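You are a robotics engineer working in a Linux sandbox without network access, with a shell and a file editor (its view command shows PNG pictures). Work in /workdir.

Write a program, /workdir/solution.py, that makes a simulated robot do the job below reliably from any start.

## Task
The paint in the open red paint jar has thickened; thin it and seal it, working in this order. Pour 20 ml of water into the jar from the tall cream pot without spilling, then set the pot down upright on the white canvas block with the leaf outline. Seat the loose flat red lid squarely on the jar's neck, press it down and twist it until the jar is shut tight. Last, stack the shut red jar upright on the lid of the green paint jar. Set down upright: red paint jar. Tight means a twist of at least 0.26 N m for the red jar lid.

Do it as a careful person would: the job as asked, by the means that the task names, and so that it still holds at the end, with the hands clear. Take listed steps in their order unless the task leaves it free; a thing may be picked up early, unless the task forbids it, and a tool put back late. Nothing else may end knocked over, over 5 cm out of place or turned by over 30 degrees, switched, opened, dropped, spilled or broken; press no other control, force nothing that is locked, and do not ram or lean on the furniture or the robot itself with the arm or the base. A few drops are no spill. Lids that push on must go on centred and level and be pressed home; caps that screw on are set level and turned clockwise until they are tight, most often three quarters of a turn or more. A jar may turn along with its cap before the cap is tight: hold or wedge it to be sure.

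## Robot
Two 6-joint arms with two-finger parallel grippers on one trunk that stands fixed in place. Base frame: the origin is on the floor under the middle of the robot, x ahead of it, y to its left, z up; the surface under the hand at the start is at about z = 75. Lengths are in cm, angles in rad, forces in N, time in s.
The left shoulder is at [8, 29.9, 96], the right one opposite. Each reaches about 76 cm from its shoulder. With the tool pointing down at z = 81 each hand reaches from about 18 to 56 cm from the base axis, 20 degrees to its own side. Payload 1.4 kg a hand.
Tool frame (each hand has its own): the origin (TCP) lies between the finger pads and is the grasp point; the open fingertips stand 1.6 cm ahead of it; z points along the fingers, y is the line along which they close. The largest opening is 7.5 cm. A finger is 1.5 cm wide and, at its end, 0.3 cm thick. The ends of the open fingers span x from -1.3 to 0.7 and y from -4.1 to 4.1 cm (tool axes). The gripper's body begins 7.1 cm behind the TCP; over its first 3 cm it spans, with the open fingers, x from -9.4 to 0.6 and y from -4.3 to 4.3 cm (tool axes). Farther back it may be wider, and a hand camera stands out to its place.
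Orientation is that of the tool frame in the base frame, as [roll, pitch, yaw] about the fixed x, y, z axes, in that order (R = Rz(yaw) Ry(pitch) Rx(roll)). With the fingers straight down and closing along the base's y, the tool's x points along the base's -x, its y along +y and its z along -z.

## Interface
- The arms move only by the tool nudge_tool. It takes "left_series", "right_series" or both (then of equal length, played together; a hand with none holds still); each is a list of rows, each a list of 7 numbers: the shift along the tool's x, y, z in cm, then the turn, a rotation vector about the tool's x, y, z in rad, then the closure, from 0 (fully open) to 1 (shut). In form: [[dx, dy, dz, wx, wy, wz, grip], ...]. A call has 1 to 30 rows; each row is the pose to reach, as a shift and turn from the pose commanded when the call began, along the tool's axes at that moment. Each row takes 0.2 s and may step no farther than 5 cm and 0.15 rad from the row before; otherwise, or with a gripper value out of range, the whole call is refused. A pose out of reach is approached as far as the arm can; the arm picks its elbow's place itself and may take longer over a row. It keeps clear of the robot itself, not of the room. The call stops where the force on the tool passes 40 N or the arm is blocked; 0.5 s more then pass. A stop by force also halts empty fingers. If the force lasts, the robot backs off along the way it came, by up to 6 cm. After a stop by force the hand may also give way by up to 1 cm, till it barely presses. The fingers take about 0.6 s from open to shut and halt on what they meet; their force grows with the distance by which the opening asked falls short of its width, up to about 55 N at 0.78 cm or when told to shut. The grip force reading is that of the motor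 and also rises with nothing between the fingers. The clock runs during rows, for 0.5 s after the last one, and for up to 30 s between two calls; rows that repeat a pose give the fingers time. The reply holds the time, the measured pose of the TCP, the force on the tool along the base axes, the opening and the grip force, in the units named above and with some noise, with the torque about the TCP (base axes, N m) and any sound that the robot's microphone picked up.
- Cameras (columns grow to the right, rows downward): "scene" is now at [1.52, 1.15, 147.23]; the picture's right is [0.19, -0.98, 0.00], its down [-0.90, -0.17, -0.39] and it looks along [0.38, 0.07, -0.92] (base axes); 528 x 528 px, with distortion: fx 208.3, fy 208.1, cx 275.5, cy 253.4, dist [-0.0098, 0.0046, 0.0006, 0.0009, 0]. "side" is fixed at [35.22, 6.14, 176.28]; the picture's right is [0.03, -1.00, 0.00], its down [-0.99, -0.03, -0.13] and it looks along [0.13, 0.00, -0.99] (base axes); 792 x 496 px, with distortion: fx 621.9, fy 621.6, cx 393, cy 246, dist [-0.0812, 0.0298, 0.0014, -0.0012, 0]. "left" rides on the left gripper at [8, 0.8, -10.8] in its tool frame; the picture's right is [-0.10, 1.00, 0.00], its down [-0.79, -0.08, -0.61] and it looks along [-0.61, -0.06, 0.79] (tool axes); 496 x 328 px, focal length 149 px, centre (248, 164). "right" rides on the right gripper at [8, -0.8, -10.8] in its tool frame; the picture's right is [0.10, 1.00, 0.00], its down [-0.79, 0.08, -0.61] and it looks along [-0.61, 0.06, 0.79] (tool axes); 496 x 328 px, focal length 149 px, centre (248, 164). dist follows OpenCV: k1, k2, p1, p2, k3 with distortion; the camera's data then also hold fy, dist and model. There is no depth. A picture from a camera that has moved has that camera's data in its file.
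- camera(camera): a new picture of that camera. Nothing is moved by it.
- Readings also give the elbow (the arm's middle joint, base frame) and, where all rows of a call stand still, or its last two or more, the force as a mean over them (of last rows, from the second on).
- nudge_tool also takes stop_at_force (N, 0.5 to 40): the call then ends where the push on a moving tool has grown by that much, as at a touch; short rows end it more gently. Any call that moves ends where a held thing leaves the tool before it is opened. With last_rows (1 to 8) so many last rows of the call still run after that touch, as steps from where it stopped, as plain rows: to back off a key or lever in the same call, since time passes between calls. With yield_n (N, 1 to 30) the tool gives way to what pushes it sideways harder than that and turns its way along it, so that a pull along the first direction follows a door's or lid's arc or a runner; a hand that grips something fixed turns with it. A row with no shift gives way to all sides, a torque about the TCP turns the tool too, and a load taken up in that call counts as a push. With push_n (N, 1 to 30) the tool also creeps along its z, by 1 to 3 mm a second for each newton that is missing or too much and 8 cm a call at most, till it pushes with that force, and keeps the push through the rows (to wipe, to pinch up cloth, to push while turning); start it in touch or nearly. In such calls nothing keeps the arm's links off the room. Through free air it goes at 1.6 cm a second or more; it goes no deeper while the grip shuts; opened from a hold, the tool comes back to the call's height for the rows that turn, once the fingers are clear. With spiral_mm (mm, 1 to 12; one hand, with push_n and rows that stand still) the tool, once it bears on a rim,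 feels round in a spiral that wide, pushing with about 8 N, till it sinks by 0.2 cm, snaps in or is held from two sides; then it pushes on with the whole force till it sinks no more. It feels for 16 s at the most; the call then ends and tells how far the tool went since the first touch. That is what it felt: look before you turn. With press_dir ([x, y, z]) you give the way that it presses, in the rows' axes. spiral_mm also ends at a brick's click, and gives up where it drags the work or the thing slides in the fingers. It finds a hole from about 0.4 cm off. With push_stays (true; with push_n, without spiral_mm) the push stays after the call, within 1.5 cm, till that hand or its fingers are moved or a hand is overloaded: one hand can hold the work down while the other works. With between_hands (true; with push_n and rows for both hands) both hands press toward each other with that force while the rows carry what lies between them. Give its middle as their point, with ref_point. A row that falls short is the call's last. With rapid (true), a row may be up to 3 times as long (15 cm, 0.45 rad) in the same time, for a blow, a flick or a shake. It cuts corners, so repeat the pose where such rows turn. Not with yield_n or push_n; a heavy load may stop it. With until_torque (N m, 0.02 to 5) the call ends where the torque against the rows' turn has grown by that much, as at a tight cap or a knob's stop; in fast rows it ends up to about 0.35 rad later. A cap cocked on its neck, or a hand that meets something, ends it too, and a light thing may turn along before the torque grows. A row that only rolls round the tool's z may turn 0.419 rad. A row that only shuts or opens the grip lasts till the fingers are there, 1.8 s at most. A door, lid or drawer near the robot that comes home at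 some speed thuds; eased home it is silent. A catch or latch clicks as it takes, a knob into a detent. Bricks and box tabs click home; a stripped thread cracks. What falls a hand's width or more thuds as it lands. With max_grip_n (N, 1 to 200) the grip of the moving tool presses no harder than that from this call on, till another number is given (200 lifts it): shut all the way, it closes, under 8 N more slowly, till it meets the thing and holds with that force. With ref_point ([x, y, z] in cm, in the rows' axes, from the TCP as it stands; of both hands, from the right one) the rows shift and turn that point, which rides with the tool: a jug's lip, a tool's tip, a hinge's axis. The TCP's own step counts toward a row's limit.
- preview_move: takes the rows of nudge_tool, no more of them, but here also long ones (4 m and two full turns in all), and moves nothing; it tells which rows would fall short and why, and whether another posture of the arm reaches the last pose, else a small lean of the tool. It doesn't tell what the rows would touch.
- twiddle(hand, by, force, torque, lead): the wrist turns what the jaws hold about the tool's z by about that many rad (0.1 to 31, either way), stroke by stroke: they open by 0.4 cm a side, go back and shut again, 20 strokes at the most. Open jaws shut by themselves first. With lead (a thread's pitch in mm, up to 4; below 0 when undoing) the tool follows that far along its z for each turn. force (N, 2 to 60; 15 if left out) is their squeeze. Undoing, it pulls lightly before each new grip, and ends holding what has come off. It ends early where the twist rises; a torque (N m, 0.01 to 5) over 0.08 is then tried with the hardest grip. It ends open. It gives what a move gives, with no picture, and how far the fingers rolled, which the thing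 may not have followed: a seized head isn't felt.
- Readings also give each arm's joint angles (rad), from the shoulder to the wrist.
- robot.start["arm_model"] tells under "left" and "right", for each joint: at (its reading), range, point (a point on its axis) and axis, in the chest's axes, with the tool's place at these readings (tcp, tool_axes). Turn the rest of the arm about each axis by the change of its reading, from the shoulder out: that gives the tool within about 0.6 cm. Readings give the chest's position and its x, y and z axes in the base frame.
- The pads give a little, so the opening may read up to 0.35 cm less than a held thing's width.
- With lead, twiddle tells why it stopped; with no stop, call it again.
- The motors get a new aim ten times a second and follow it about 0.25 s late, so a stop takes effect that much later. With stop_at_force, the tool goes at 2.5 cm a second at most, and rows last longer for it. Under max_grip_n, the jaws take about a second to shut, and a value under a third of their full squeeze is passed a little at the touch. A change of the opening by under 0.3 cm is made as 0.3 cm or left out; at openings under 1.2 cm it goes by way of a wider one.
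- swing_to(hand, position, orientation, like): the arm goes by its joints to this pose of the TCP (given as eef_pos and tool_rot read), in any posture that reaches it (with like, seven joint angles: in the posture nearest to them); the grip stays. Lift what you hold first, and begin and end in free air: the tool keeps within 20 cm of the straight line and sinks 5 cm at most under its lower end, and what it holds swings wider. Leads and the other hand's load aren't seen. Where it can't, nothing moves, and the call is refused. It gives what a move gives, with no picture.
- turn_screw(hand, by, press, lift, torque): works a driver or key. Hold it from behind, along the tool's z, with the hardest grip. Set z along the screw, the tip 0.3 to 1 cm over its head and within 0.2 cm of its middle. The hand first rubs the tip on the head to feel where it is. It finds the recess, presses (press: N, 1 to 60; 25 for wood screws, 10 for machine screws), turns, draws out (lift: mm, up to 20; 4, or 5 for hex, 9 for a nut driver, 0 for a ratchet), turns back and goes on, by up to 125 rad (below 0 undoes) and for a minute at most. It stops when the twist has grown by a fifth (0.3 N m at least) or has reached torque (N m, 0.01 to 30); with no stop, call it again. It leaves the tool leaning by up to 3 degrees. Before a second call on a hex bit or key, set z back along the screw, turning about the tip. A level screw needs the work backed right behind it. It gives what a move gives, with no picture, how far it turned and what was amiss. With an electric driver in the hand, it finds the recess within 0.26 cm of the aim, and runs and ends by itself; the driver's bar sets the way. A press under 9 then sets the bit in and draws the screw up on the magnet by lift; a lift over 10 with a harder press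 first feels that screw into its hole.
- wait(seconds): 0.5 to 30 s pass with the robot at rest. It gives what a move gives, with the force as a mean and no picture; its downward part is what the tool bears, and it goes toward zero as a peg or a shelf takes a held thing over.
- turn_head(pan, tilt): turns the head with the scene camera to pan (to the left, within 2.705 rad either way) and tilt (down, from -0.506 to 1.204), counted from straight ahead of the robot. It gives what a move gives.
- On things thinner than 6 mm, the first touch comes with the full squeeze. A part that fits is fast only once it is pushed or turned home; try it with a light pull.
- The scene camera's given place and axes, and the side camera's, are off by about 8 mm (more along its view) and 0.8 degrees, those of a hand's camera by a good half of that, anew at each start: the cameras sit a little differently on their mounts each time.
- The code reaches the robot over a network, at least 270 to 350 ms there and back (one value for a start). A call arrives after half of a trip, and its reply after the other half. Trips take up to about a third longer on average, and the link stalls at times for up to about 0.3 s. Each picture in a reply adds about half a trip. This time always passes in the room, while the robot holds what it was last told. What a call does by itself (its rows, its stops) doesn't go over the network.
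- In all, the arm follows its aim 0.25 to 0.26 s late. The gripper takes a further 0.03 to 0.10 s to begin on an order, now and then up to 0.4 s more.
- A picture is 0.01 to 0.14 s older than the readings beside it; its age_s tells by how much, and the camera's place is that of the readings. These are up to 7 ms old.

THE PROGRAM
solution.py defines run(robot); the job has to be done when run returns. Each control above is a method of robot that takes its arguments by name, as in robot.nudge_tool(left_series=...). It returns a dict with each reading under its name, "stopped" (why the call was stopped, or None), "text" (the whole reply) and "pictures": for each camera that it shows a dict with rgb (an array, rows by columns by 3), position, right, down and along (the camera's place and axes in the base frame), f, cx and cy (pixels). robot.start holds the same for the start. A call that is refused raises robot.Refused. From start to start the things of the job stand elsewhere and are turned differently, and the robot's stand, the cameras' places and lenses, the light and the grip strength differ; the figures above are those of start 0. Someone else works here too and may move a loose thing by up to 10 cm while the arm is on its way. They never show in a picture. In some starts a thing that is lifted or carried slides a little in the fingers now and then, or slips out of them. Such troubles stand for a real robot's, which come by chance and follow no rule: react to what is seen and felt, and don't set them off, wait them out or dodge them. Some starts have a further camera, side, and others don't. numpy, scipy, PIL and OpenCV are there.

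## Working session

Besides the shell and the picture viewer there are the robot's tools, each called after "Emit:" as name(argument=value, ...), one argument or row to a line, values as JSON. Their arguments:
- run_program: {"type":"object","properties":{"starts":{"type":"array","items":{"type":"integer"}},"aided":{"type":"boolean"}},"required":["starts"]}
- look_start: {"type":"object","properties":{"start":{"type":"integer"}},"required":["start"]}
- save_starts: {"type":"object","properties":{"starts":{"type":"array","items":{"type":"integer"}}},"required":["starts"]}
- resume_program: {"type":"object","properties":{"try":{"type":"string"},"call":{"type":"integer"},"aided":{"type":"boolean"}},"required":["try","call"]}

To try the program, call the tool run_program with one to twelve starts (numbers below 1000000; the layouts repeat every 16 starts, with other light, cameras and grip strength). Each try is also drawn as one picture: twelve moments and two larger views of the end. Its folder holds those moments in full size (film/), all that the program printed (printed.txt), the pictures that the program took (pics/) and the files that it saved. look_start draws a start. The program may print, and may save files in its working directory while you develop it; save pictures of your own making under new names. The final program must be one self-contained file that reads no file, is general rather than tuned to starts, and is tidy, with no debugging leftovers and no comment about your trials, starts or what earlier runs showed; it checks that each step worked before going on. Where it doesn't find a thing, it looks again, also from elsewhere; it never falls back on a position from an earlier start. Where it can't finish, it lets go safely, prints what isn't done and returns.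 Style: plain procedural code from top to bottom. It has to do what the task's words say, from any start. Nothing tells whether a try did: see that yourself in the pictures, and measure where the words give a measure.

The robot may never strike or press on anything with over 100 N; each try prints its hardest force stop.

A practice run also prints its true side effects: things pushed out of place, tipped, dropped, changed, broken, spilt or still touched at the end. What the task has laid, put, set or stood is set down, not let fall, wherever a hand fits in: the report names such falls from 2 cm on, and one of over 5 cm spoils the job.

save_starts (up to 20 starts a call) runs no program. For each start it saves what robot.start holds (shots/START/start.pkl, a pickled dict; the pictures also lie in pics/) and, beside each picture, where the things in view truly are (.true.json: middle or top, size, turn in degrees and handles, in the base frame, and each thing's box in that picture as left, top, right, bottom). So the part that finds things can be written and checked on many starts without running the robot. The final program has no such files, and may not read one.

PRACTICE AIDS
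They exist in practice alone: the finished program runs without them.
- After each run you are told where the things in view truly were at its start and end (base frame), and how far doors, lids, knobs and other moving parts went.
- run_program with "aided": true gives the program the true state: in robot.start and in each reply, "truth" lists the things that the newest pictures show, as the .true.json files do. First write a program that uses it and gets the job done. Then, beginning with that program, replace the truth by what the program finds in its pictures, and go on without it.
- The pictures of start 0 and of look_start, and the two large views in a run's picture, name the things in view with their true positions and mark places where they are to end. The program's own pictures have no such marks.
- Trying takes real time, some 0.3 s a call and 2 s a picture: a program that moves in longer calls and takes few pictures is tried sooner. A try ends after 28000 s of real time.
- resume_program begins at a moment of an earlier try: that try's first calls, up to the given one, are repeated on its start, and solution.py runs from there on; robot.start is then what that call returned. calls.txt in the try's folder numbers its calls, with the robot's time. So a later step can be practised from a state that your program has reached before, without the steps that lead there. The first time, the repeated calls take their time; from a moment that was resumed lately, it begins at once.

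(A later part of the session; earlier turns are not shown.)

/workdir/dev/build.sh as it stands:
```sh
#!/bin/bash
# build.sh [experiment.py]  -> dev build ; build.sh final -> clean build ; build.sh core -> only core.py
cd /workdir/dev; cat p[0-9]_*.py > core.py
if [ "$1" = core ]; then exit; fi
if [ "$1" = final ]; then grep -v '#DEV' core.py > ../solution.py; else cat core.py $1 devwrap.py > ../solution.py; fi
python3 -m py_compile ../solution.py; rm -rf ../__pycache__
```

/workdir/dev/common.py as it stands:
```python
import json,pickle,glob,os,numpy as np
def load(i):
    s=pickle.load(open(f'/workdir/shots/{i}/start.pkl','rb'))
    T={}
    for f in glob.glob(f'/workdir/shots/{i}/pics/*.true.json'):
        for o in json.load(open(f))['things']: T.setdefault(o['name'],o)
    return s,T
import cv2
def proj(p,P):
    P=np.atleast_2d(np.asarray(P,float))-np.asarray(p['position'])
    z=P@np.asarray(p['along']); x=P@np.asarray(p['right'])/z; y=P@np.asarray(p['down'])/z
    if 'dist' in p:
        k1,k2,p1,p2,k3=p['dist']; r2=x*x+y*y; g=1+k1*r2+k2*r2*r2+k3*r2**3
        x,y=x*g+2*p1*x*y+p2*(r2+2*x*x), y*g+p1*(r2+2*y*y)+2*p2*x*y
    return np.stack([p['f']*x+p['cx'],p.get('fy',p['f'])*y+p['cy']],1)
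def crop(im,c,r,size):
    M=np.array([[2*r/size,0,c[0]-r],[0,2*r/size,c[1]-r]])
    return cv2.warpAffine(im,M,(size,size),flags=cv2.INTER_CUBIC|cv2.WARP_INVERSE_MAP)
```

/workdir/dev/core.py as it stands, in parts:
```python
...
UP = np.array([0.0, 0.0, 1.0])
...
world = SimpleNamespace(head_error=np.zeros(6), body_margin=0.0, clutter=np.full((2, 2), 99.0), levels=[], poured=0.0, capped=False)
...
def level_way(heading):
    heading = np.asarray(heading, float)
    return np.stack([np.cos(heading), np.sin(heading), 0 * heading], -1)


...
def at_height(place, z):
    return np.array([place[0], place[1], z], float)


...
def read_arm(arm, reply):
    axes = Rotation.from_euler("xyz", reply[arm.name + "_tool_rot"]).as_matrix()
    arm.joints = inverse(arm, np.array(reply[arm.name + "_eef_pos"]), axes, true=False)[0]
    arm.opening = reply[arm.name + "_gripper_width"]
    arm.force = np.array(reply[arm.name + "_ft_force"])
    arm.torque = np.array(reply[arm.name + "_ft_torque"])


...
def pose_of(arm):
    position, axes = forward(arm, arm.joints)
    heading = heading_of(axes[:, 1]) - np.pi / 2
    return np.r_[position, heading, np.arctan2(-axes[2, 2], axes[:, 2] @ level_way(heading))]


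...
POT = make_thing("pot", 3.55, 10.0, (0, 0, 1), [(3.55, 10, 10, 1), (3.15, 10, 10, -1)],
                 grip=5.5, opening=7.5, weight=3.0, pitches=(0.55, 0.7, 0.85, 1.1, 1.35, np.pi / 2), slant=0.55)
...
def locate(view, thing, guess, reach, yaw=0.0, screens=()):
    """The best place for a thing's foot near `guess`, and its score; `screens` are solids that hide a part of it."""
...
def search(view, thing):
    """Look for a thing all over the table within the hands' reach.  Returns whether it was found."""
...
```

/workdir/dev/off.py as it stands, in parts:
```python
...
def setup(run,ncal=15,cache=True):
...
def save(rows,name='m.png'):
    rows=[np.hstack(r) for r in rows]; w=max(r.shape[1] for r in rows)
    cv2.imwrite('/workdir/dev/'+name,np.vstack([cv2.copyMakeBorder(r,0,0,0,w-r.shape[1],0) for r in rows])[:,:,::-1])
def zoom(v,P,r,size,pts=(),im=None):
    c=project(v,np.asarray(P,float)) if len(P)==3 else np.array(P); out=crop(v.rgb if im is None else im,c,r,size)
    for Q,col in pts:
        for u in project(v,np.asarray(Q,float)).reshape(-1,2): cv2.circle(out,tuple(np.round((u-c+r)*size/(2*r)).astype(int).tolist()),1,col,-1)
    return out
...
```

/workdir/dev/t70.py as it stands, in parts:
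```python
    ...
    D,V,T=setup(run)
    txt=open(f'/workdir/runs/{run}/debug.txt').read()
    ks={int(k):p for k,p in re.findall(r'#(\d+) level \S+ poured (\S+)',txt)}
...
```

Emit:
run_program(
  starts=[98,100,101,102,103,104,105,107],
  aided=true,
)

```text
start 98: the program ran to its end; ended at 354 s after 178 calls; force stops 0; side effects: brush pot tipped; spilled 34 ml or g; brush pot is still touched; something was spilt; picture: runs/058_start98/film.png
truly, at the start (base frame, cm): brush pot middle [43.5, -4.1, 80.0], turned 79.0 degrees; red paint jar middle [46.0, 14.7, 78.0], turned -15.0 degrees; leaf canvas block middle [39.4, -16.4, 75.8], turned -179.0 degrees; green paint jar middle [61.8, -3.0, 78.0], turned -45.0 degrees; red jar lid middle [40.8, 5.0, 75.7], turned 180.0 degrees; framed basket painting middle [60.6, -74.3, 101.9], turned 144.0 degrees; green jar lid middle [61.8, -3.0, 80.6], turned -45.0 degrees
truly, at the end (base frame, cm): brush pot middle [38.4, -0.3, 85.1], turned 43.0 degrees; red paint jar middle [30.8, 7.5, 78.0], turned 6.0 degrees; leaf canvas block middle [39.4, -16.4, 75.8], turned -179.0 degrees; green paint jar middle [61.8, -3.0, 78.0], turned -45.0 degrees; red jar lid middle [40.8, 5.0, 75.7], turned 180.0 degrees; green jar lid middle [61.8, -3.0, 80.6], turned -45.0 degrees; yellow jar lid middle [71.8, -4.2, 80.6], turned -36.0 degrees; yellow paint jar middle [71.8, -4.2, 78.0], turned -36.0 degrees; juice cup middle [63.6, -26.0, 79.9], turned 180.0 degrees; sponge middle [53.0, 52.0, 76.6]
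#174 poured 24 ml

start 100: the program ran to its end; ended at 360 s after 187 calls; force stops 0; side effects: brush pot tipped; spilled 31 ml or g; brush pot is still touched; something was spilt; picture: runs/058_start100/film.png
truly, at the start (base frame, cm): brush pot middle [50.0, -11.3, 80.0], turned 180.0 degrees; red paint jar middle [50.8, -2.9, 78.0], turned -106.0 degrees; leaf canvas block middle [52.6, -31.5, 75.8], turned 122.0 degrees; green paint jar middle [63.0, -5.3, 78.0], turned -45.0 degrees; red jar lid middle [42.0, 2.7, 75.7], turned 180.0 degrees; green jar lid middle [63.0, -5.3, 80.6], turned -45.0 degrees
truly, at the end (base frame, cm): brush pot middle [37.6, -7.4, 85.0], turned -163.0 degrees; red paint jar middle [33.1, 6.3, 78.0], turned -26.0 degrees; leaf canvas block middle [52.6, -31.5, 75.8], turned 122.0 degrees; green paint jar middle [63.0, -5.3, 78.0], turned -45.0 degrees; red jar lid middle [42.0, 2.7, 75.7], turned 180.0 degrees; green jar lid middle [63.0, -5.3, 80.6], turned -45.0 degrees; yellow jar lid middle [73.0, -6.5, 80.6], turned -36.0 degrees; yellow paint jar middle [73.0, -6.5, 78.0], turned -36.0 degrees; juice cup middle [73.6, -21.0, 79.9], turned 180.0 degrees
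truly, parts that move: bottle side tripod leg turns from 0 (shut) to 72 (open) degrees: -0 at the start, -0 to -0 on the way, -0 at the end; camera swivel turns from -90 (shut) to 90 (open) degrees: -0 at the start, -0 to -0 on the way, -0 at the end; camera head turns from -30 (shut) to 30 (open) degrees: -0 at the start, -0 to -0 on the way, -0 at the end
#183 poured 18 ml

start 101: the program ran to its end; ended at 326 s after 166 calls; force stops 0; side effects: brush pot tipped; spilled 34 ml or g; brush pot is still touched; something was spilt; picture: runs/058_start101/film.png
truly, at the start (base frame, cm): brush pot middle [43.2, -9.7, 80.0], turned 160.0 degrees; red paint jar middle [46.5, 13.8, 78.0], turned -79.0 degrees; leaf canvas block middle [49.4, -25.4, 75.8], turned -2.0 degrees; green paint jar middle [67.8, -3.0, 78.0], turned -45.0 degrees; red jar lid middle [46.8, 5.0, 75.7], turned 180.0 degrees
truly, at the end (base frame, cm): brush pot middle [45.9, 28.4, 84.6], turned -168.0 degrees; red paint jar middle [46.5, 13.7, 78.0], turned -79.0 degrees; leaf canvas block middle [49.4, -25.4, 75.8], turned -2.0 degrees; green paint jar middle [67.8, -3.0, 78.0], turned -45.0 degrees; red jar lid middle [46.8, 5.0, 75.7], turned 180.0 degrees; sponge middle [58.0, 52.0, 76.6]; blue round brush middle [77.5, 37.0, 75.5], turned -175.0 degrees; red round brush middle [77.3, 41.1, 75.5], turned -175.0 degrees; black round brush middle [77.1, 45.2, 75.5], turned -175.0 degrees; green jar lid middle [67.8, -3.0, 80.6], turned -45.0 degrees; rubber stamp middle [70.0, 58.0, 78.9], turned -90.0 degrees; flower canvas block middle [84.0, 18.0, 75.8], turned -87.0 degrees; index card middle [60.0, 66.0, 75.1], turned 180.0 degrees
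#162 poured 20 ml

start 102: the program ran to its end; ended at 343 s after 176 calls; force stops 0; side effects: brush pot tipped; spilled 28 ml or g; brush pot is still touched; something was spilt; picture: runs/058_start102/film.png
truly, at the start (base frame, cm): brush pot middle [41.8, 7.5, 80.0], turned -167.0 degrees; red paint jar middle [49.6, 34.4, 78.0], turned 130.0 degrees; leaf canvas block middle [46.1, -13.1, 75.8], turned 37.0 degrees; green paint jar middle [58.0, 12.2, 78.0], turned -45.0 degrees; red jar lid middle [37.0, 20.2, 75.7], turned -180.0 degrees; juice cup middle [68.6, -21.0, 79.9], turned 180.0 degrees; water bottle middle [78.2, -30.6, 89.4], turned 158.0 degrees; green jar lid middle [58.0, 12.2, 80.6], turned -45.0 degrees; green bottle cap middle [78.2, -30.6, 103.3], turned 158.0 degrees; bottle side tripod leg middle [77.2, -48.8, 76.3], turned to -0.0 degrees (shut 0.0, open 72.0)
truly, at the end (base frame, cm): brush pot middle [40.5, 45.6, 84.6], turned -145.0 degrees; red paint jar middle [49.6, 34.3, 78.0], turned 130.0 degrees; leaf canvas block middle [46.1, -13.1, 75.8], turned 37.0 degrees; green paint jar middle [58.0, 12.2, 78.0], turned -45.0 degrees; sponge middle [58.0, 57.0, 76.6]; red jar lid middle [37.0, 20.2, 75.7], turned -180.0 degrees; index card middle [60.0, 71.0, 75.1], turned -180.0 degrees; rubber stamp middle [70.0, 63.0, 78.9], turned -90.0 degrees; red round brush middle [77.3, 46.1, 75.5], turned -175.0 degrees; green jar lid middle [58.0, 12.2, 80.6], turned -45.0 degrees; black round brush middle [77.1, 50.2, 75.5], turned -175.0 degrees; blue round brush middle [77.5, 42.0, 75.5], turned -175.0 degrees; ink pad lid middle [79.0, 64.6, 75.9], turned to 175.0 degrees (shut 0.0, open 175.0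); yellow jar lid middle [68.0, 11.0, 80.6], turned -36.0 degrees; yellow paint jar middle [68.0, 11.0, 78.0], turned -36.0 degrees
truly, parts that move: bottle side tripod leg turns from 0 (shut) to 72 (open) degrees: -0 at the start, -0 to -0 on the way, -0 at the end; ink pad lid turns from 0 (shut) to 175 (open) degrees: 175 at the start, 175 to 175 on the way, 175 at the end
#171 poured 22 ml

start 103: the program ran to its end; ended at 367 s after 189 calls; force stops 0; side effects: brush pot tipped; spilled 32 ml or g; brush pot is still touched; something was spilt; picture: runs/058_start103/film.png
truly, at the start (base frame, cm): brush pot middle [47.6, -19.7, 80.0], turned 22.0 degrees; red paint jar middle [43.5, 7.5, 78.0], turned 51.0 degrees; leaf canvas block middle [37.4, -36.8, 75.8], turned -58.0 degrees; green paint jar middle [58.0, -10.7, 78.0], turned -45.0 degrees; red jar lid middle [37.0, -2.7, 75.7], turned 180.0 degrees; green jar lid middle [58.0, -10.7, 80.6], turned -45.0 degrees
truly, at the end (base frame, cm): brush pot middle [36.9, -16.8, 84.8], turned -155.0 degrees; red paint jar middle [41.9, -10.5, 78.0], turned 41.0 degrees; leaf canvas block middle [37.4, -36.8, 75.8], turned -58.0 degrees; green paint jar middle [58.0, -10.7, 78.0], turned -45.0 degrees; red jar lid middle [37.0, -2.7, 75.7], turned 180.0 degrees; green jar lid middle [58.0, -10.7, 80.6], turned -45.0 degrees; yellow jar lid middle [68.0, -11.9, 80.6], turned -36.0 degrees; juice cup middle [68.6, -21.0, 79.9], turned 180.0 degrees; yellow paint jar middle [68.0, -11.9, 78.0], turned -36.0 degrees; water bottle middle [78.2, -30.6, 89.4], turned 158.0 degrees; sponge middle [58.0, 57.0, 76.6]
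truly, parts that move: bottle side tripod leg turns from 0 (shut) to 72 (open) degrees: -0 at the start, -0 to -0 on the way, -0 at the end
#185 poured 21 ml

start 104: the program ran to its end; ended at 319 s after 160 calls; force stops 0; side effects: brush pot tipped; spilled 33 ml or g; brush pot is still touched; something was spilt; picture: runs/058_start104/film.png
truly, at the start (base frame, cm): brush pot middle [31.6, -4.1, 80.0], turned -95.0 degrees; red paint jar middle [41.2, 10.4, 78.0], turned 177.0 degrees; leaf canvas block middle [41.0, -23.9, 75.8], turned -162.0 degrees; green paint jar middle [54.2, 7.0, 78.0], turned -45.0 degrees; red jar lid middle [33.2, 15.0, 75.7], turned -180.0 degrees; green jar lid middle [54.2, 7.0, 80.6], turned -45.0 degrees; yellow jar lid middle [64.2, 5.8, 80.6], turned -36.0 degrees; yellow paint jar middle [64.2, 5.8, 78.0], turned -36.0 degrees
truly, at the end (base frame, cm): brush pot middle [42.6, 24.7, 84.7], turned 163.0 degrees; red paint jar middle [41.2, 10.3, 78.0], turned 175.0 degrees; leaf canvas block middle [41.0, -23.9, 75.8], turned -162.0 degrees; green paint jar middle [54.2, 7.0, 78.0], turned -45.0 degrees; red jar lid middle [33.2, 15.0, 75.7], turned -180.0 degrees; green jar lid middle [54.2, 7.0, 80.6], turned -45.0 degrees; yellow jar lid middle [64.2, 5.8, 80.6], turned -36.0 degrees; yellow paint jar middle [64.2, 5.8, 78.0], turned -36.0 degrees; sponge middle [63.0, 62.0, 76.6]
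#156 poured 19 ml

start 105: the program ran to its end; ended at 344 s after 174 calls; force stops 0; side effects: brush pot tipped; spilled 39 ml or g; brush pot is still touched; something was spilt; picture: runs/058_start105/film.png
truly, at the start (base frame, cm): brush pot middle [33.3, -2.4, 80.0], turned 160.0 degrees; red paint jar middle [51.6, 23.0, 78.0], turned -49.0 degrees; leaf canvas block middle [37.5, -29.0, 75.8], turned -156.0 degrees; green paint jar middle [54.3, 2.0, 78.0], turned -45.0 degrees; red jar lid middle [33.3, 10.0, 75.7], turned 180.0 degrees; green jar lid middle [54.3, 2.0, 80.6], turned -45.0 degrees; yellow jar lid middle [64.3, 0.8, 80.6], turned -36.0 degrees; yellow paint jar middle [64.3, 0.8, 78.0], turned -36.0 degrees
truly, at the end (base frame, cm): brush pot middle [47.2, -7.5, 84.2], turned -148.0 degrees; red paint jar middle [42.2, 4.7, 78.0], turned 111.0 degrees; leaf canvas block middle [37.5, -29.0, 75.8], turned -156.0 degrees; green paint jar middle [54.3, 2.0, 78.0], turned -45.0 degrees; green jar lid middle [54.3, 2.0, 80.6], turned -45.0 degrees; yellow jar lid middle [64.3, 0.8, 80.6], turned -36.0 degrees; yellow paint jar middle [64.3, 0.8, 78.0], turned -36.0 degrees; red jar lid middle [33.3, 10.0, 75.7], turned 180.0 degrees; juice cup middle [68.6, -21.0, 79.9], turned 180.0 degrees; water bottle middle [78.2, -30.6, 89.4], turned 158.0 degrees; green bottle cap middle [78.2, -30.6, 103.3], turned 158.0 degrees
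#170 poured 20 ml

start 107: the program ran to its end; ended at 838 s after 442 calls; force stops 0; side effects: brush pot tipped; spilled 13 ml or g; brush pot is still touched; something was spilt; picture: runs/058_start107/film.png
truly, at the start (base frame, cm): brush pot middle [41.6, 1.4, 80.0], turned -5.0 degrees; red paint jar middle [45.4, 32.7, 78.0], turned -100.0 degrees; leaf canvas block middle [40.0, -12.0, 75.8], turned -172.0 degrees; green paint jar middle [58.0, 19.4, 78.0], turned -45.0 degrees; red jar lid middle [37.0, 27.4, 75.7], turned -180.0 degrees; juice cup middle [68.6, -21.0, 79.9], turned 180.0 degrees; water bottle middle [78.2, -30.6, 89.4], turned 158.0 degrees; green jar lid middle [58.0, 19.4, 80.6], turned -45.0 degrees; green bottle cap middle [78.2, -30.6, 103.3], turned 158.0 degrees; bottle side tripod leg middle [77.2, -48.8, 76.3], turned to -0.0 degrees (shut 0.0, open 72.0)
truly, at the end (base frame, cm): brush pot middle [45.7, 4.8, 84.2], turned -154.0 degrees; red paint jar middle [32.8, 6.6, 78.0], turned 10.0 degrees; leaf canvas block middle [40.0, -12.0, 75.8], turned -172.0 degrees; green paint jar middle [58.0, 19.4, 78.0], turned -45.0 degrees; green jar lid middle [58.0, 19.4, 80.6], turned -45.0 degrees; red jar lid middle [37.0, 27.4, 75.7], turned -180.0 degrees; yellow jar lid middle [68.0, 18.2, 80.6], turned -36.0 degrees; yellow paint jar middle [68.0, 18.2, 78.0], turned -36.0 degrees; juice cup middle [68.6, -21.0, 79.9], turned 180.0 degrees; flower canvas block middle [84.0, 23.0, 75.8], turned -87.0 degrees; sponge middle [58.0, 57.0, 76.6]
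truly, parts that move: bottle side tripod leg turns from 0 (shut) to 72 (open) degrees: -0 at the start, -0 to -0 on the way, -0 at the end; ink pad lid turns from 0 (shut) to 175 (open) degrees: 175 at the start, 175 to 175 on the way, 175 at the end
#438 poured 21 ml
```

```bash
cd /workdir/dev && for s in 98 100 101 102 103 104 105 107; do echo "== $s"; grep -E "early|level" ../runs/058_start$s/debug.txt | python3 -c "
import sys,re
o=[]
for l in sys.stdin:
    m=re.search(r'early (\S+)',l)
    if m: o.append('('+m[1]+')'); continue
    m=re.search(r'(?:tilt (\S+) is (\S+))?.*poured (\S+)',l); t=re.search(r'tilt (\S+) is (\S+)',l)
    if float(m[3])>0.8: o.append((f'{t[1][2:]}/{float(t[2])-float(t[1]):+.3f}:' if t else 'end:')+m[3])
print(' '.join(o))"; done; grep -v -E "early|tilt|gap" ../runs/058_start107/debug.txt | cut -c1-140
```

```text
== 98
280/-0.003:3.4 300/-0.004:5.3 320/-0.008:8.0 340/-0.004:17.3 (14.1) (13.9) 345/-0.026:13.9 (15.2) (15.2) 355/-0.024:14.8 (17.3) (17.2) 365/-0.025:17.3 (25.1) (21.8) 370/-0.023:21.8 end:23.9
== 100
320/-0.001:3.3 340/-0.004:8.6 360/-0.004:11.9 375/-0.007:14.1 (14.2) (14.2) 385/-0.022:14.4 (15.9) (16.0) 395/-0.024:15.9 (16.9) (16.8) 400/-0.016:16.5 (18.1) (18.1) 405/-0.018:18.0 (18.7) (18.9) 410/-0.023:18.8 end:18.4
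== 101
300/-0.001:3.7 320/-0.002:9.5 340/-0.004:6.7 360/+0.001:16.6 (14.9) (15.6) 365/-0.021:13.9 (18.2) (17.3) 375/-0.020:16.5 (17.1) (16.6) 380/-0.024:17.9 (16.5) (17.7) 385/-0.018:16.2 (19.1) (20.6) 390/-0.016:21.5 end:20.4
== 102
360/-0.002:6.1 380/+0.000:10.0 400/+0.001:14.5 (15.3) (16.0) 410/-0.014:16.1 (16.4) (16.1) 415/-0.013:16.3 (15.8) (15.9) 420/-0.012:16.0 (16.2) (16.3) 425/-0.015:16.5 (18.0) (18.2) 430/-0.010:18.0 (19.0) (17.9) 435/-0.015:19.0 end:21.6
== 103
300/+0.000:3.5 320/-0.004:5.4 340/-0.007:7.4 360/-0.005:15.4 (13.5) (13.6) 365/-0.020:13.2 (13.8) (13.6) 375/-0.016:13.7 (14.6) (14.6) 385/-0.012:14.8 (22.0) (18.7) 395/-0.011:18.7 (19.3) (19.6) 400/-0.011:19.7 end:21.4
== 104
300/+0.001:2.3 320/-0.004:4.6 340/-0.005:9.1 360/-0.003:13.6 (14.4) (13.8) 370/-0.019:13.9 (15.4) (15.3) 380/-0.027:15.2 (16.9) (17.1) 385/-0.025:17.2 (18.7) (18.9) 390/-0.024:18.8 (20.1) (20.0) 395/-0.023:20.7 end:19.4
== 105
380/+0.000:2.2 400/-0.003:3.8 420/+0.001:7.2 440/-0.002:9.8 460/-0.003:16.8 (19.8) (19.9) 465/-0.011:19.9 end:19.5
== 107
360/+0.000:2.1 380/-0.002:5.6 400/-0.001:8.7 420/-0.006:16.4 (19.0) (18.7) 425/-0.016:18.7 (18.7) (18.5) 430/-0.008:18.5 (18.5) (18.0) 435/-0.011:18.0 (18.1) (18.3) 440/-0.015:18.2 (17.8) (17.4) 445/-0.016:17.8 (17.6) (17.8) 450/-0.023:17.8 (17.5) (17.6) 455/-0.021:17.8 (17.7) (17.7) 460/-0.026:17.8 (17.7) (17.7) 465/-0.017:17.6 (17.4) (17.3) 470/-0.017:17.3 (17.4) (17.4) 475/-0.021:17.5 (17.3) (17.4) 480/-0.024:17.4 (17.4) (17.5) 485/-0.024:17.4 (17.6) (17.4) 490/-0.021:17.5 (17.3) (17.2) 495/-0.025:17.3 (17.5) (17.5) 500/-0.025:17.3 (17.2) (17.2) 505/-0.028:17.2 (17.3) (17.2) 510/-0.031:17.3 (17.4) (17.4) 515/-0.025:17.2 (17.3) (17.2) 520/-0.022:17.2 (17.3) (17.3) 525/-0.025:17.5 (17.6) (17.4) 530/-0.023:17.5 (17.5) (17.3) 535/-0.028:17.3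 (17.2) (17.3) 540/-0.023:17.1 (17.7) (17.7) 545/-0.027:17.7 (17.8) (17.8) 550/-0.028:17.9 (17.7) (17.6) 555/-0.022:17.7 (17.7) (17.6) 560/-0.024:17.6 (17.8) (17.7) 565/-0.025:17.7 (17.9) (18.3) 570/-0.025:18.4 (18.3) (18.5) 575/-0.024:18.3 (18.2) (18.1) 580/-0.023:18.1 (18.2) (18.2) 585/-0.028:18.1 (18.3) (18.3) 590/-0.022:18.5 (18.4) (18.2) 595/-0.026:18.4 (18.5) (18.4) 600/-0.023:18.3 (18.6) (18.6) 605/-0.020:18.7 (18.0) (18.1) 610/-0.023:18.1 (18.6) (18.8) 615/-0.019:18.6 (20.9) (21.0) 620/-0.019:20.9 end:21.2
#47 calibration: 89 pairs of pictures agree within 0.51 px
#54 sight leaf canvas [ 40.32 -12.62  75.  ] moved [0.32 0.38 0.  ] score 0.99
#54 canvas wood 0.00 blank 1.00 marks 427 round 0.37
#58 sight red jar [46.15 32.09 75.  ] moved [0.48 0.42 0.  ] score 0.61
#58 plan right p0.55 [34  6 75] False h 2.44 sw 0.4 side 1.74 bare -0.00
#62 sight red jar [46.23 32.27 75.  ] moved [0.08 0.18 0.  ] score 0.44
#80 set down red jar: [-0.08 -0.02  0.04 -0.   -0.  ]
#86 sight red jar [34.04  6.1  75.  ] moved [0.04 0.1  0.  ] score 0.58
#86 plan right p0.7 [34.04  6.1  75.  ] True h 2.62 sw 0.4 side 1.92 bare 2.34
#90 sight red jar [33.84  6.16 75.  ] moved [-0.2   0.06  0.  ] score 0.60
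#94 sight pot [42.08  0.47 75.4 ] moved [ 0.12 -0.18  0.4 ] score 0.82
#96 wood on pot 0.00
#100 pot drop -0.72 score 0.08 other 0.04
#102 pot drop -0.64 score 0.16 other 0.08
#107 ring 0.02 -0.30 0.54 1.02
#108 pot drop -0.72 score 0.13 other 0.13
#111 (5.2/1.6) #111 level 1.87 poured 0.0
#438 (12.9/2.0) #438 level 2.68 poured 21.2
#438 poured 21 ml
#442 cpu 28
```

```bash
cd /workdir/dev && ./build.sh core && cat > t82.py <<'EOF'
# close-ups of the level: t82.py run idx idx ...
from off import *
import sys,re
ims=[]
for a in sys.argv[1:]:
    if '_' in a:
        run=a; D,V,T=setup(run); txt=open(f'/workdir/runs/{run}/debug.txt').read()
        ks={int(k):p for k,p in re.findall(r'#(\d+) (?:level \S+ poured|early) (\S+)',txt)}
        vs=[v for v in V if v.call in ks]; continue
    v=vs[int(a)]; im=zoom(v,at_height(v.truth['red paint jar']['centre'],77.8),40,360)[::-1,::-1][20:320].copy()
    cv2.putText(im,f'{run[9:]} [{a}] {ks[v.call]}',(2,295),0,.6,(0,0,255),2); ims.append(im)
save([ims[i:i+5] for i in range(0,len(ims),5)])
EOF
python3 t82.py 058_start107 0 11 13 16 19 25 34 46 58 76 94 112 127 -2 -1
```

```text
calibration: 89 pairs of pictures agree within 0.51 px
```

View /workdir/dev/m.png

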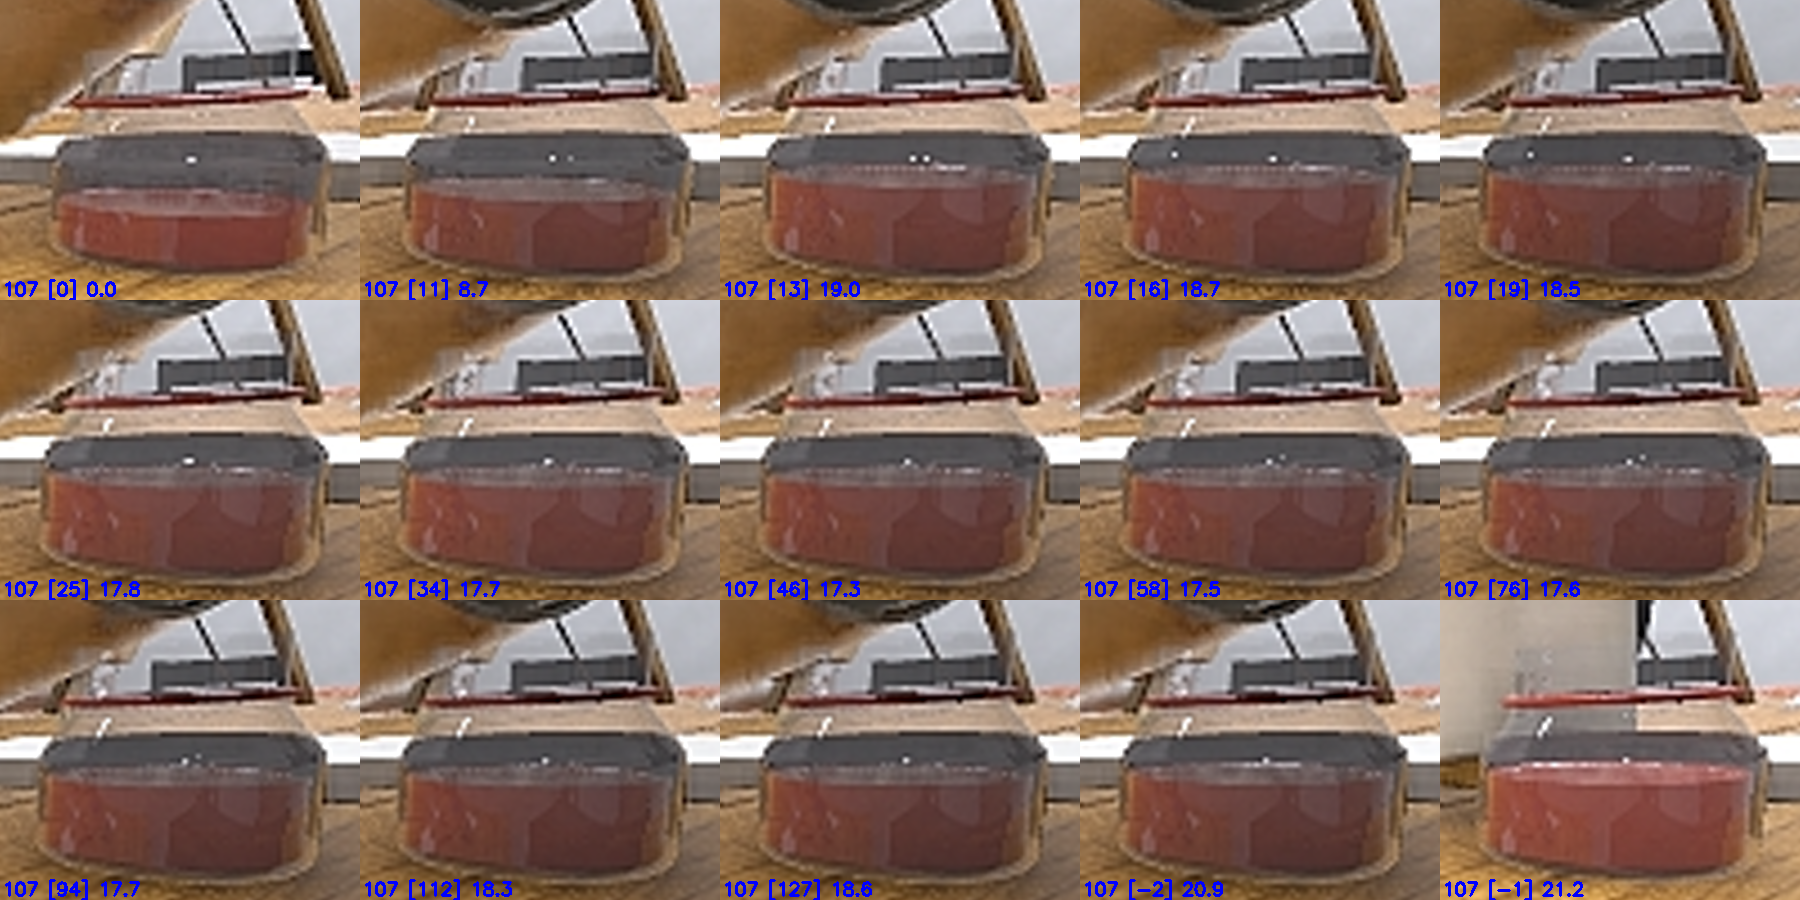

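```bash
cd /workdir/dev && cat > t83.py <<'EOF'
from off import *
import sys,re
for run in sys.argv[1:]:
    D,V,T=setup(run); txt=open(f'/workdir/runs/{run}/debug.txt').read(); print(run,re.findall(r'gap (\S+)',txt))
    M=re.findall(r'#(\d+) tilt (\S+) is (\S+).*poured (\S+)',txt)
    for k,t,i,p in M[3:16]+M[16::6]:
        v=[v for v in V if v.call==int(k)+1][0]; r=D['log'][int(k)-1]['reply']
        for a in world.arms: read_arm(a,r)
        a=max(world.arms,key=lambda a:a.opening); h=pose_of(a)[3]; T=v.truth
        P=T['brush pot']; tt=np.radians(P['tilt']); w=level_way(h); n=level_way(h+np.pi/2)
        lip=np.array(P['centre'])+5*(np.cos(tt)*UP+np.sin(tt)*w)+3.55*(np.cos(tt)*w-np.sin(tt)*UP)-at_height(T['red paint jar']['centre'],81)
        print(' ',t,i,'true %.3f'%tt,p,'ahead %.2f gap %.2f'%(lip@w,lip[2]-(lip@w+2.1)/np.tan(tt)),pose_of(a)[:3],'Fz',a.force[2],T['red paint jar']['centre'])
EOF
python3 t83.py 058_start107 058_start102
```

```text
058_start107 ['0.72', '0.52', '0.44', '0.40', '0.40', '0.41']
  1.260 1.267 true 1.169 -0.6 ahead -0.53 gap 0.02 [38.75  3.4  84.  ] Fz -0.9 [33.0, 6.6, 78.0]
  1.280 1.279 true 1.187 -0.5 ahead -0.42 gap 0.00 [38.69  3.44 84.04] Fz -1.4 [33.0, 6.6, 78.0]
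  1.300 1.307 true 1.222 -0.8 ahead -0.47 gap -0.02 [38.63  3.45 84.17] Fz -2.5 [33.0, 6.6, 78.0]
  1.320 1.318 true 1.222 -0.7 ahead -0.39 gap -0.05 [38.55  3.53 84.23] Fz -0.2 [33.0, 6.6, 78.0]
  1.340 1.339 true 1.257 -0.4 ahead -0.40 gap -0.08 [38.53  3.55 84.3 ] Fz -0.3 [33.0, 6.6, 78.0]
  1.360 1.360 true 1.274 2.1 ahead -0.43 gap -0.04 [38.47  3.6  84.37] Fz -0.2 [33.0, 6.6, 78.0]
  1.380 1.378 true 1.292 5.6 ahead -0.33 gap -0.04 [38.32  3.66 84.46] Fz -0.4 [33.0, 6.6, 78.0]
  1.400 1.399 true 1.309 8.7 ahead -0.28 gap -0.02 [38.28  3.67 84.54] Fz -0.9 [33.0, 6.6, 78.0]
  1.420 1.414 true 1.326 16.4 ahead -0.23 gap -0.10 [38.2   3.68 84.62] Fz -1.0 [33.0, 6.6, 78.0]
  1.425 1.409 true 1.274 18.7 ahead -0.39 gap -0.05 [38.57  3.43 84.43] Fz -1.5 [33.0, 6.6, 78.0]
  1.430 1.422 true 1.257 18.5 ahead -0.41 gap -0.08 [38.53  3.37 84.41] Fz -1.2 [33.0, 6.6, 78.0]
  1.435 1.424 true 1.239 18.0 ahead -0.33 gap -0.04 [38.48  3.37 84.37] Fz -0.8 [32.9, 6.6, 78.0]
  1.440 1.425 true 1.204 18.2 ahead -0.27 gap -0.02 [38.39  3.42 84.33] Fz -2.1 [32.9, 6.6, 78.0]
  1.445 1.429 true 1.222 17.8 ahead -0.16 gap -0.03 [38.35  3.48 84.39] Fz -0.9 [32.9, 6.6, 78.0]
  1.475 1.454 true 1.222 17.5 ahead -0.03 gap -0.08 [38.26  3.59 84.42] Fz -1.1 [32.9, 6.6, 78.0]
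  1.505 1.477 true 1.222 17.2 ahead 0.19 gap -0.06 [38.04  3.7  84.56] Fz -2.4 [32.9, 6.6, 78.0]
  1.535 1.507 true 1.257 17.3 ahead 0.05 gap -0.03 [38.07  3.74 84.62] Fz -3.1 [32.9, 6.6, 78.0]
  1.565 1.540 true 1.274 17.7 ahead 0.11 gap -0.01 [38.    3.92 84.71] Fz -1.3 [32.8, 6.6, 78.0]
  1.595 1.569 true 1.309 18.4 ahead 0.13 gap -0.03 [37.8   3.97 84.83] Fz -2.3 [32.8, 6.6, 78.0]
calibration: 91 pairs of pictures agree within 0.47 px
058_start102 ['0.24', '0.01', '-0.01', '-0.00', '-0.03', '-0.03']
  1.260 1.263 true 1.239 -0.4 ahead -0.22 gap 0.02 [49.23 40.49 83.65] Fz -0.5 [49.6, 34.3, 78.0]
  1.280 1.279 true 1.257 0.2 ahead -0.25 gap -0.03 [49.18 40.46 83.69] Fz 0.1 [49.6, 34.3, 78.0]
  1.300 1.307 true 1.274 0.1 ahead -0.18 gap -0.02 [49.15 40.41 83.77] Fz 0.1 [49.6, 34.3, 78.0]
  1.320 1.324 true 1.292 0.2 ahead -0.22 gap 0.03 [49.14 40.37 83.83] Fz -0.3 [49.6, 34.3, 78.0]
  1.340 1.344 true 1.309 0.1 ahead -0.25 gap 0.07 [49.08 40.31 83.9 ] Fz -1.6 [49.6, 34.3, 78.0]
  1.360 1.358 true 1.326 6.1 ahead -0.19 gap -0.01 [49.11 40.22 83.95] Fz -0.4 [49.6, 34.3, 78.0]
  1.380 1.380 true 1.344 10.0 ahead -0.13 gap 0.01 [49.09 40.19 84.02] Fz -0.8 [49.6, 34.3, 78.0]
  1.400 1.401 true 1.361 14.5 ahead -0.17 gap 0.06 [49.06 40.18 84.08] Fz -1.1 [49.6, 34.3, 78.0]
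  1.410 1.396 true 1.361 16.1 ahead -0.17 gap -0.04 [49.13 40.33 84.06] Fz -0.8 [49.6, 34.3, 78.0]
  1.415 1.402 true 1.361 16.3 ahead -0.17 gap -0.04 [49.04 40.3  84.07] Fz -1.5 [49.6, 34.3, 78.0]
  1.420 1.408 true 1.361 16.0 ahead -0.17 gap -0.04 [49.14 40.29 84.08] Fz -1.5 [49.6, 34.3, 78.0]
  1.425 1.410 true 1.361 16.5 ahead -0.07 gap 0.04 [49.16 40.26 84.09] Fz -1.0 [49.6, 34.3, 78.0]
  1.430 1.420 true 1.379 18.0 ahead -0.21 gap 0.00 [49.11 40.37 84.11] Fz -0.8 [49.6, 34.3, 78.0]
  1.435 1.420 true 1.361 19.0 ahead 0.03 gap 0.01 [49.08 40.16 84.12] Fz -2.8 [49.6, 34.3, 78.0]
```

```bash
cd /workdir/dev && cat > t84.py <<'EOF'
from off import *
import sys,re,glob
for f in sorted(sum([glob.glob(f'../runs/{a}*/debug.txt') for a in sys.argv[1:]],[])):
    run=f.split('/')[2]; D,V,T=setup(run); txt=open(f).read()
    M=re.findall(r'#(\d+) tilt (\S+) is (\S+).*poured (\S+)',txt)
    k0=int(M[0][0]); k,p=[(int(k),p) for k,p in re.findall(r'#(\d+) sight pot \[(.*?)\]',txt) if int(k)<k0][-1]; p=np.array(p.split(),float)
    v=[v for v in V if v.call==k][0]; dz=np.arange(-1,1.3,.15)
    F=[locate(v,POT,at_height(p,75+d),1.2) for d in dz]; s=np.array([x[1] for x in F]); w=np.maximum(s-s.max()+.1,0); best=w@dz/w.sum()
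    G=[]
    for k,t,i,_ in M[2:8]:
        v=[v for v in V if v.call==int(k)+1][0]; r=D['log'][int(k)-1]['reply']
        for a in world.arms: read_arm(a,r)
        a=max(world.arms,key=lambda a:a.opening); h=pose_of(a)[3]; T=v.truth
        P=T['brush pot']; tt=np.radians(P['tilt']); w=level_way(h); n=level_way(h+np.pi/2)
        lip=np.array(P['centre'])+5*(np.cos(tt)*UP+np.sin(tt)*w)+3.55*(np.cos(tt)*w-np.sin(tt)*UP)-at_height(T['red paint jar']['centre'],81)
        G.append((lip@w,lip@n,tt-float(i)))
    print(run,a.name[0],'dz %.2f (%.2f) used %.1f'%(best,s.max(),p[2]-75),'gap',re.findall(r'gap (\S+)',txt)[-1],'ahead,aside,pivot',np.mean(G,0),'drops',[d for kk,d in re.findall(r'#(\d+) pot drop (\S+)',txt) if int(kk)<k0][-3:],re.findall(r'plan \S+ (p\S+) .* h (\S+)',txt)[-1])
EOF
python3 t84.py 057 058 | grep -v calib
```

```text
057_start300 r dz 0.06 (0.94) used 0.0 gap -0.13 ahead,aside,pivot [-0.64 -0.    0.  ] drops ['-0.24', '-0.24', '-0.24'] ('p0.7', '2.27')
057_start301 l dz 0.37 (0.90) used 0.0 gap -0.30 ahead,aside,pivot [ 0.2  -0.12 -0.01] drops ['-0.52', '-0.52', '-0.48'] ('p0.55', '-1.75')
057_start302 r dz 0.45 (0.89) used 0.0 gap -0.22 ahead,aside,pivot [ 0.19 -0.08 -0.01] drops ['-0.60', '-0.44', '-0.60'] ('p0.55', '2.27')
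057_start303 r dz 0.19 (0.92) used 0.0 gap -0.04 ahead,aside,pivot [ 0.22  0.   -0.04] drops ['-0.40', '-0.20', '-0.28'] ('p0.55', '2.27')
057_start304 r dz 0.23 (0.91) used 0.0 gap -0.18 ahead,aside,pivot [-0.06 -0.35  0.  ] drops ['-0.44', '-0.20', '-0.36'] ('p0.55', '2.44')
057_start305 l dz 0.77 (0.94) used 0.0 gap -0.28 ahead,aside,pivot [ 0.66  0.11 -0.01] drops ['-0.56', '-0.44', '-0.32'] ('p0.7', '-2.44')
057_start306 r dz 0.18 (0.89) used 0.0 gap -0.06 ahead,aside,pivot [ 0.06 -0.36 -0.  ] drops ['-0.40', '-0.36', '-0.28'] ('p0.55', '2.44')
057_start307 r dz 0.29 (0.95) used 0.0 gap -0.09 ahead,aside,pivot [ 0.29 -0.14 -0.  ] drops ['-0.48', '-0.28', '-0.56'] ('p0.55', '2.44')
057_start308 r dz 0.08 (0.96) used 0.0 gap 0.07 ahead,aside,pivot [ 0.01 -0.12 -0.02] drops ['-0.40', '-0.40', '-0.20'] ('p0.55', '2.27')
057_start309 r dz 0.03 (0.94) used 0.0 gap 0.18 ahead,aside,pivot [-0.17 -0.07 -0.01] drops ['-0.28', '-0.24', '-0.28'] ('p0.7', '2.44')
057_start310 l dz 0.18 (0.90) used 0.0 gap -0.26 ahead,aside,pivot [-0.26  0.13 -0.02] drops ['-0.40', '-0.36', '-0.28'] ('p0.7', '-1.57')
057_start312 l dz 0.34 (0.90) used 0.0 gap -0.26 ahead,aside,pivot [-0.1  -0.19 -0.01] drops ['-0.44', '-0.28', '-0.44'] ('p0.55', '-2.09')
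058_start100 r dz 0.13 (0.98) used 0.0 gap 0.02 ahead,aside,pivot [ 0.12 -0.26 -0.01] drops ['-0.36', '-0.40', '-0.40'] ('p0.55', '2.27')
058_start101 l dz 0.37 (0.64) used 0.4 gap 0.22 ahead,aside,pivot [ 0.13 -0.14 -0.02] drops ['-0.64', '-0.48', '-0.76'] ('p0.55', '-1.92')
058_start102 l dz 0.20 (0.91) used 0.4 gap -0.03 ahead,aside,pivot [-0.22  0.08 -0.03] drops ['-0.56', '-0.44', '-0.44'] ('p0.7', '-1.57')
058_start103 r dz 0.05 (0.91) used 0.0 gap 0.18 ahead,aside,pivot [-0.05  0.19 -0.02] drops ['-0.32', '-0.20', '-0.24'] ('p0.7', '1.92')
058_start104 l dz 0.37 (0.91) used 0.4 gap 0.09 ahead,aside,pivot [ 0.16 -0.23 -0.01] drops ['-0.56', '-0.36', '-0.56'] ('p0.55', '-2.09')
058_start105 r dz 0.41 (0.85) used 0.4 gap 0.37 ahead,aside,pivot [ 0.45 -0.49 -0.13] drops ['-0.84', '-0.68', '-0.84'] ('p0.55', '2.09')
058_start107 r dz 0.20 (0.86) used 0.4 gap 0.41 ahead,aside,pivot [-0.47 -0.33 -0.09] drops ['-0.72', '-0.64', '-0.72'] ('p0.7', '2.62')
058_start98 r dz 0.23 (0.95) used 0.4 gap 0.34 ahead,aside,pivot [-0.15 -0.38 -0.  ] drops ['-0.48', '-0.48', '-0.32'] ('p0.55', '2.44')
```

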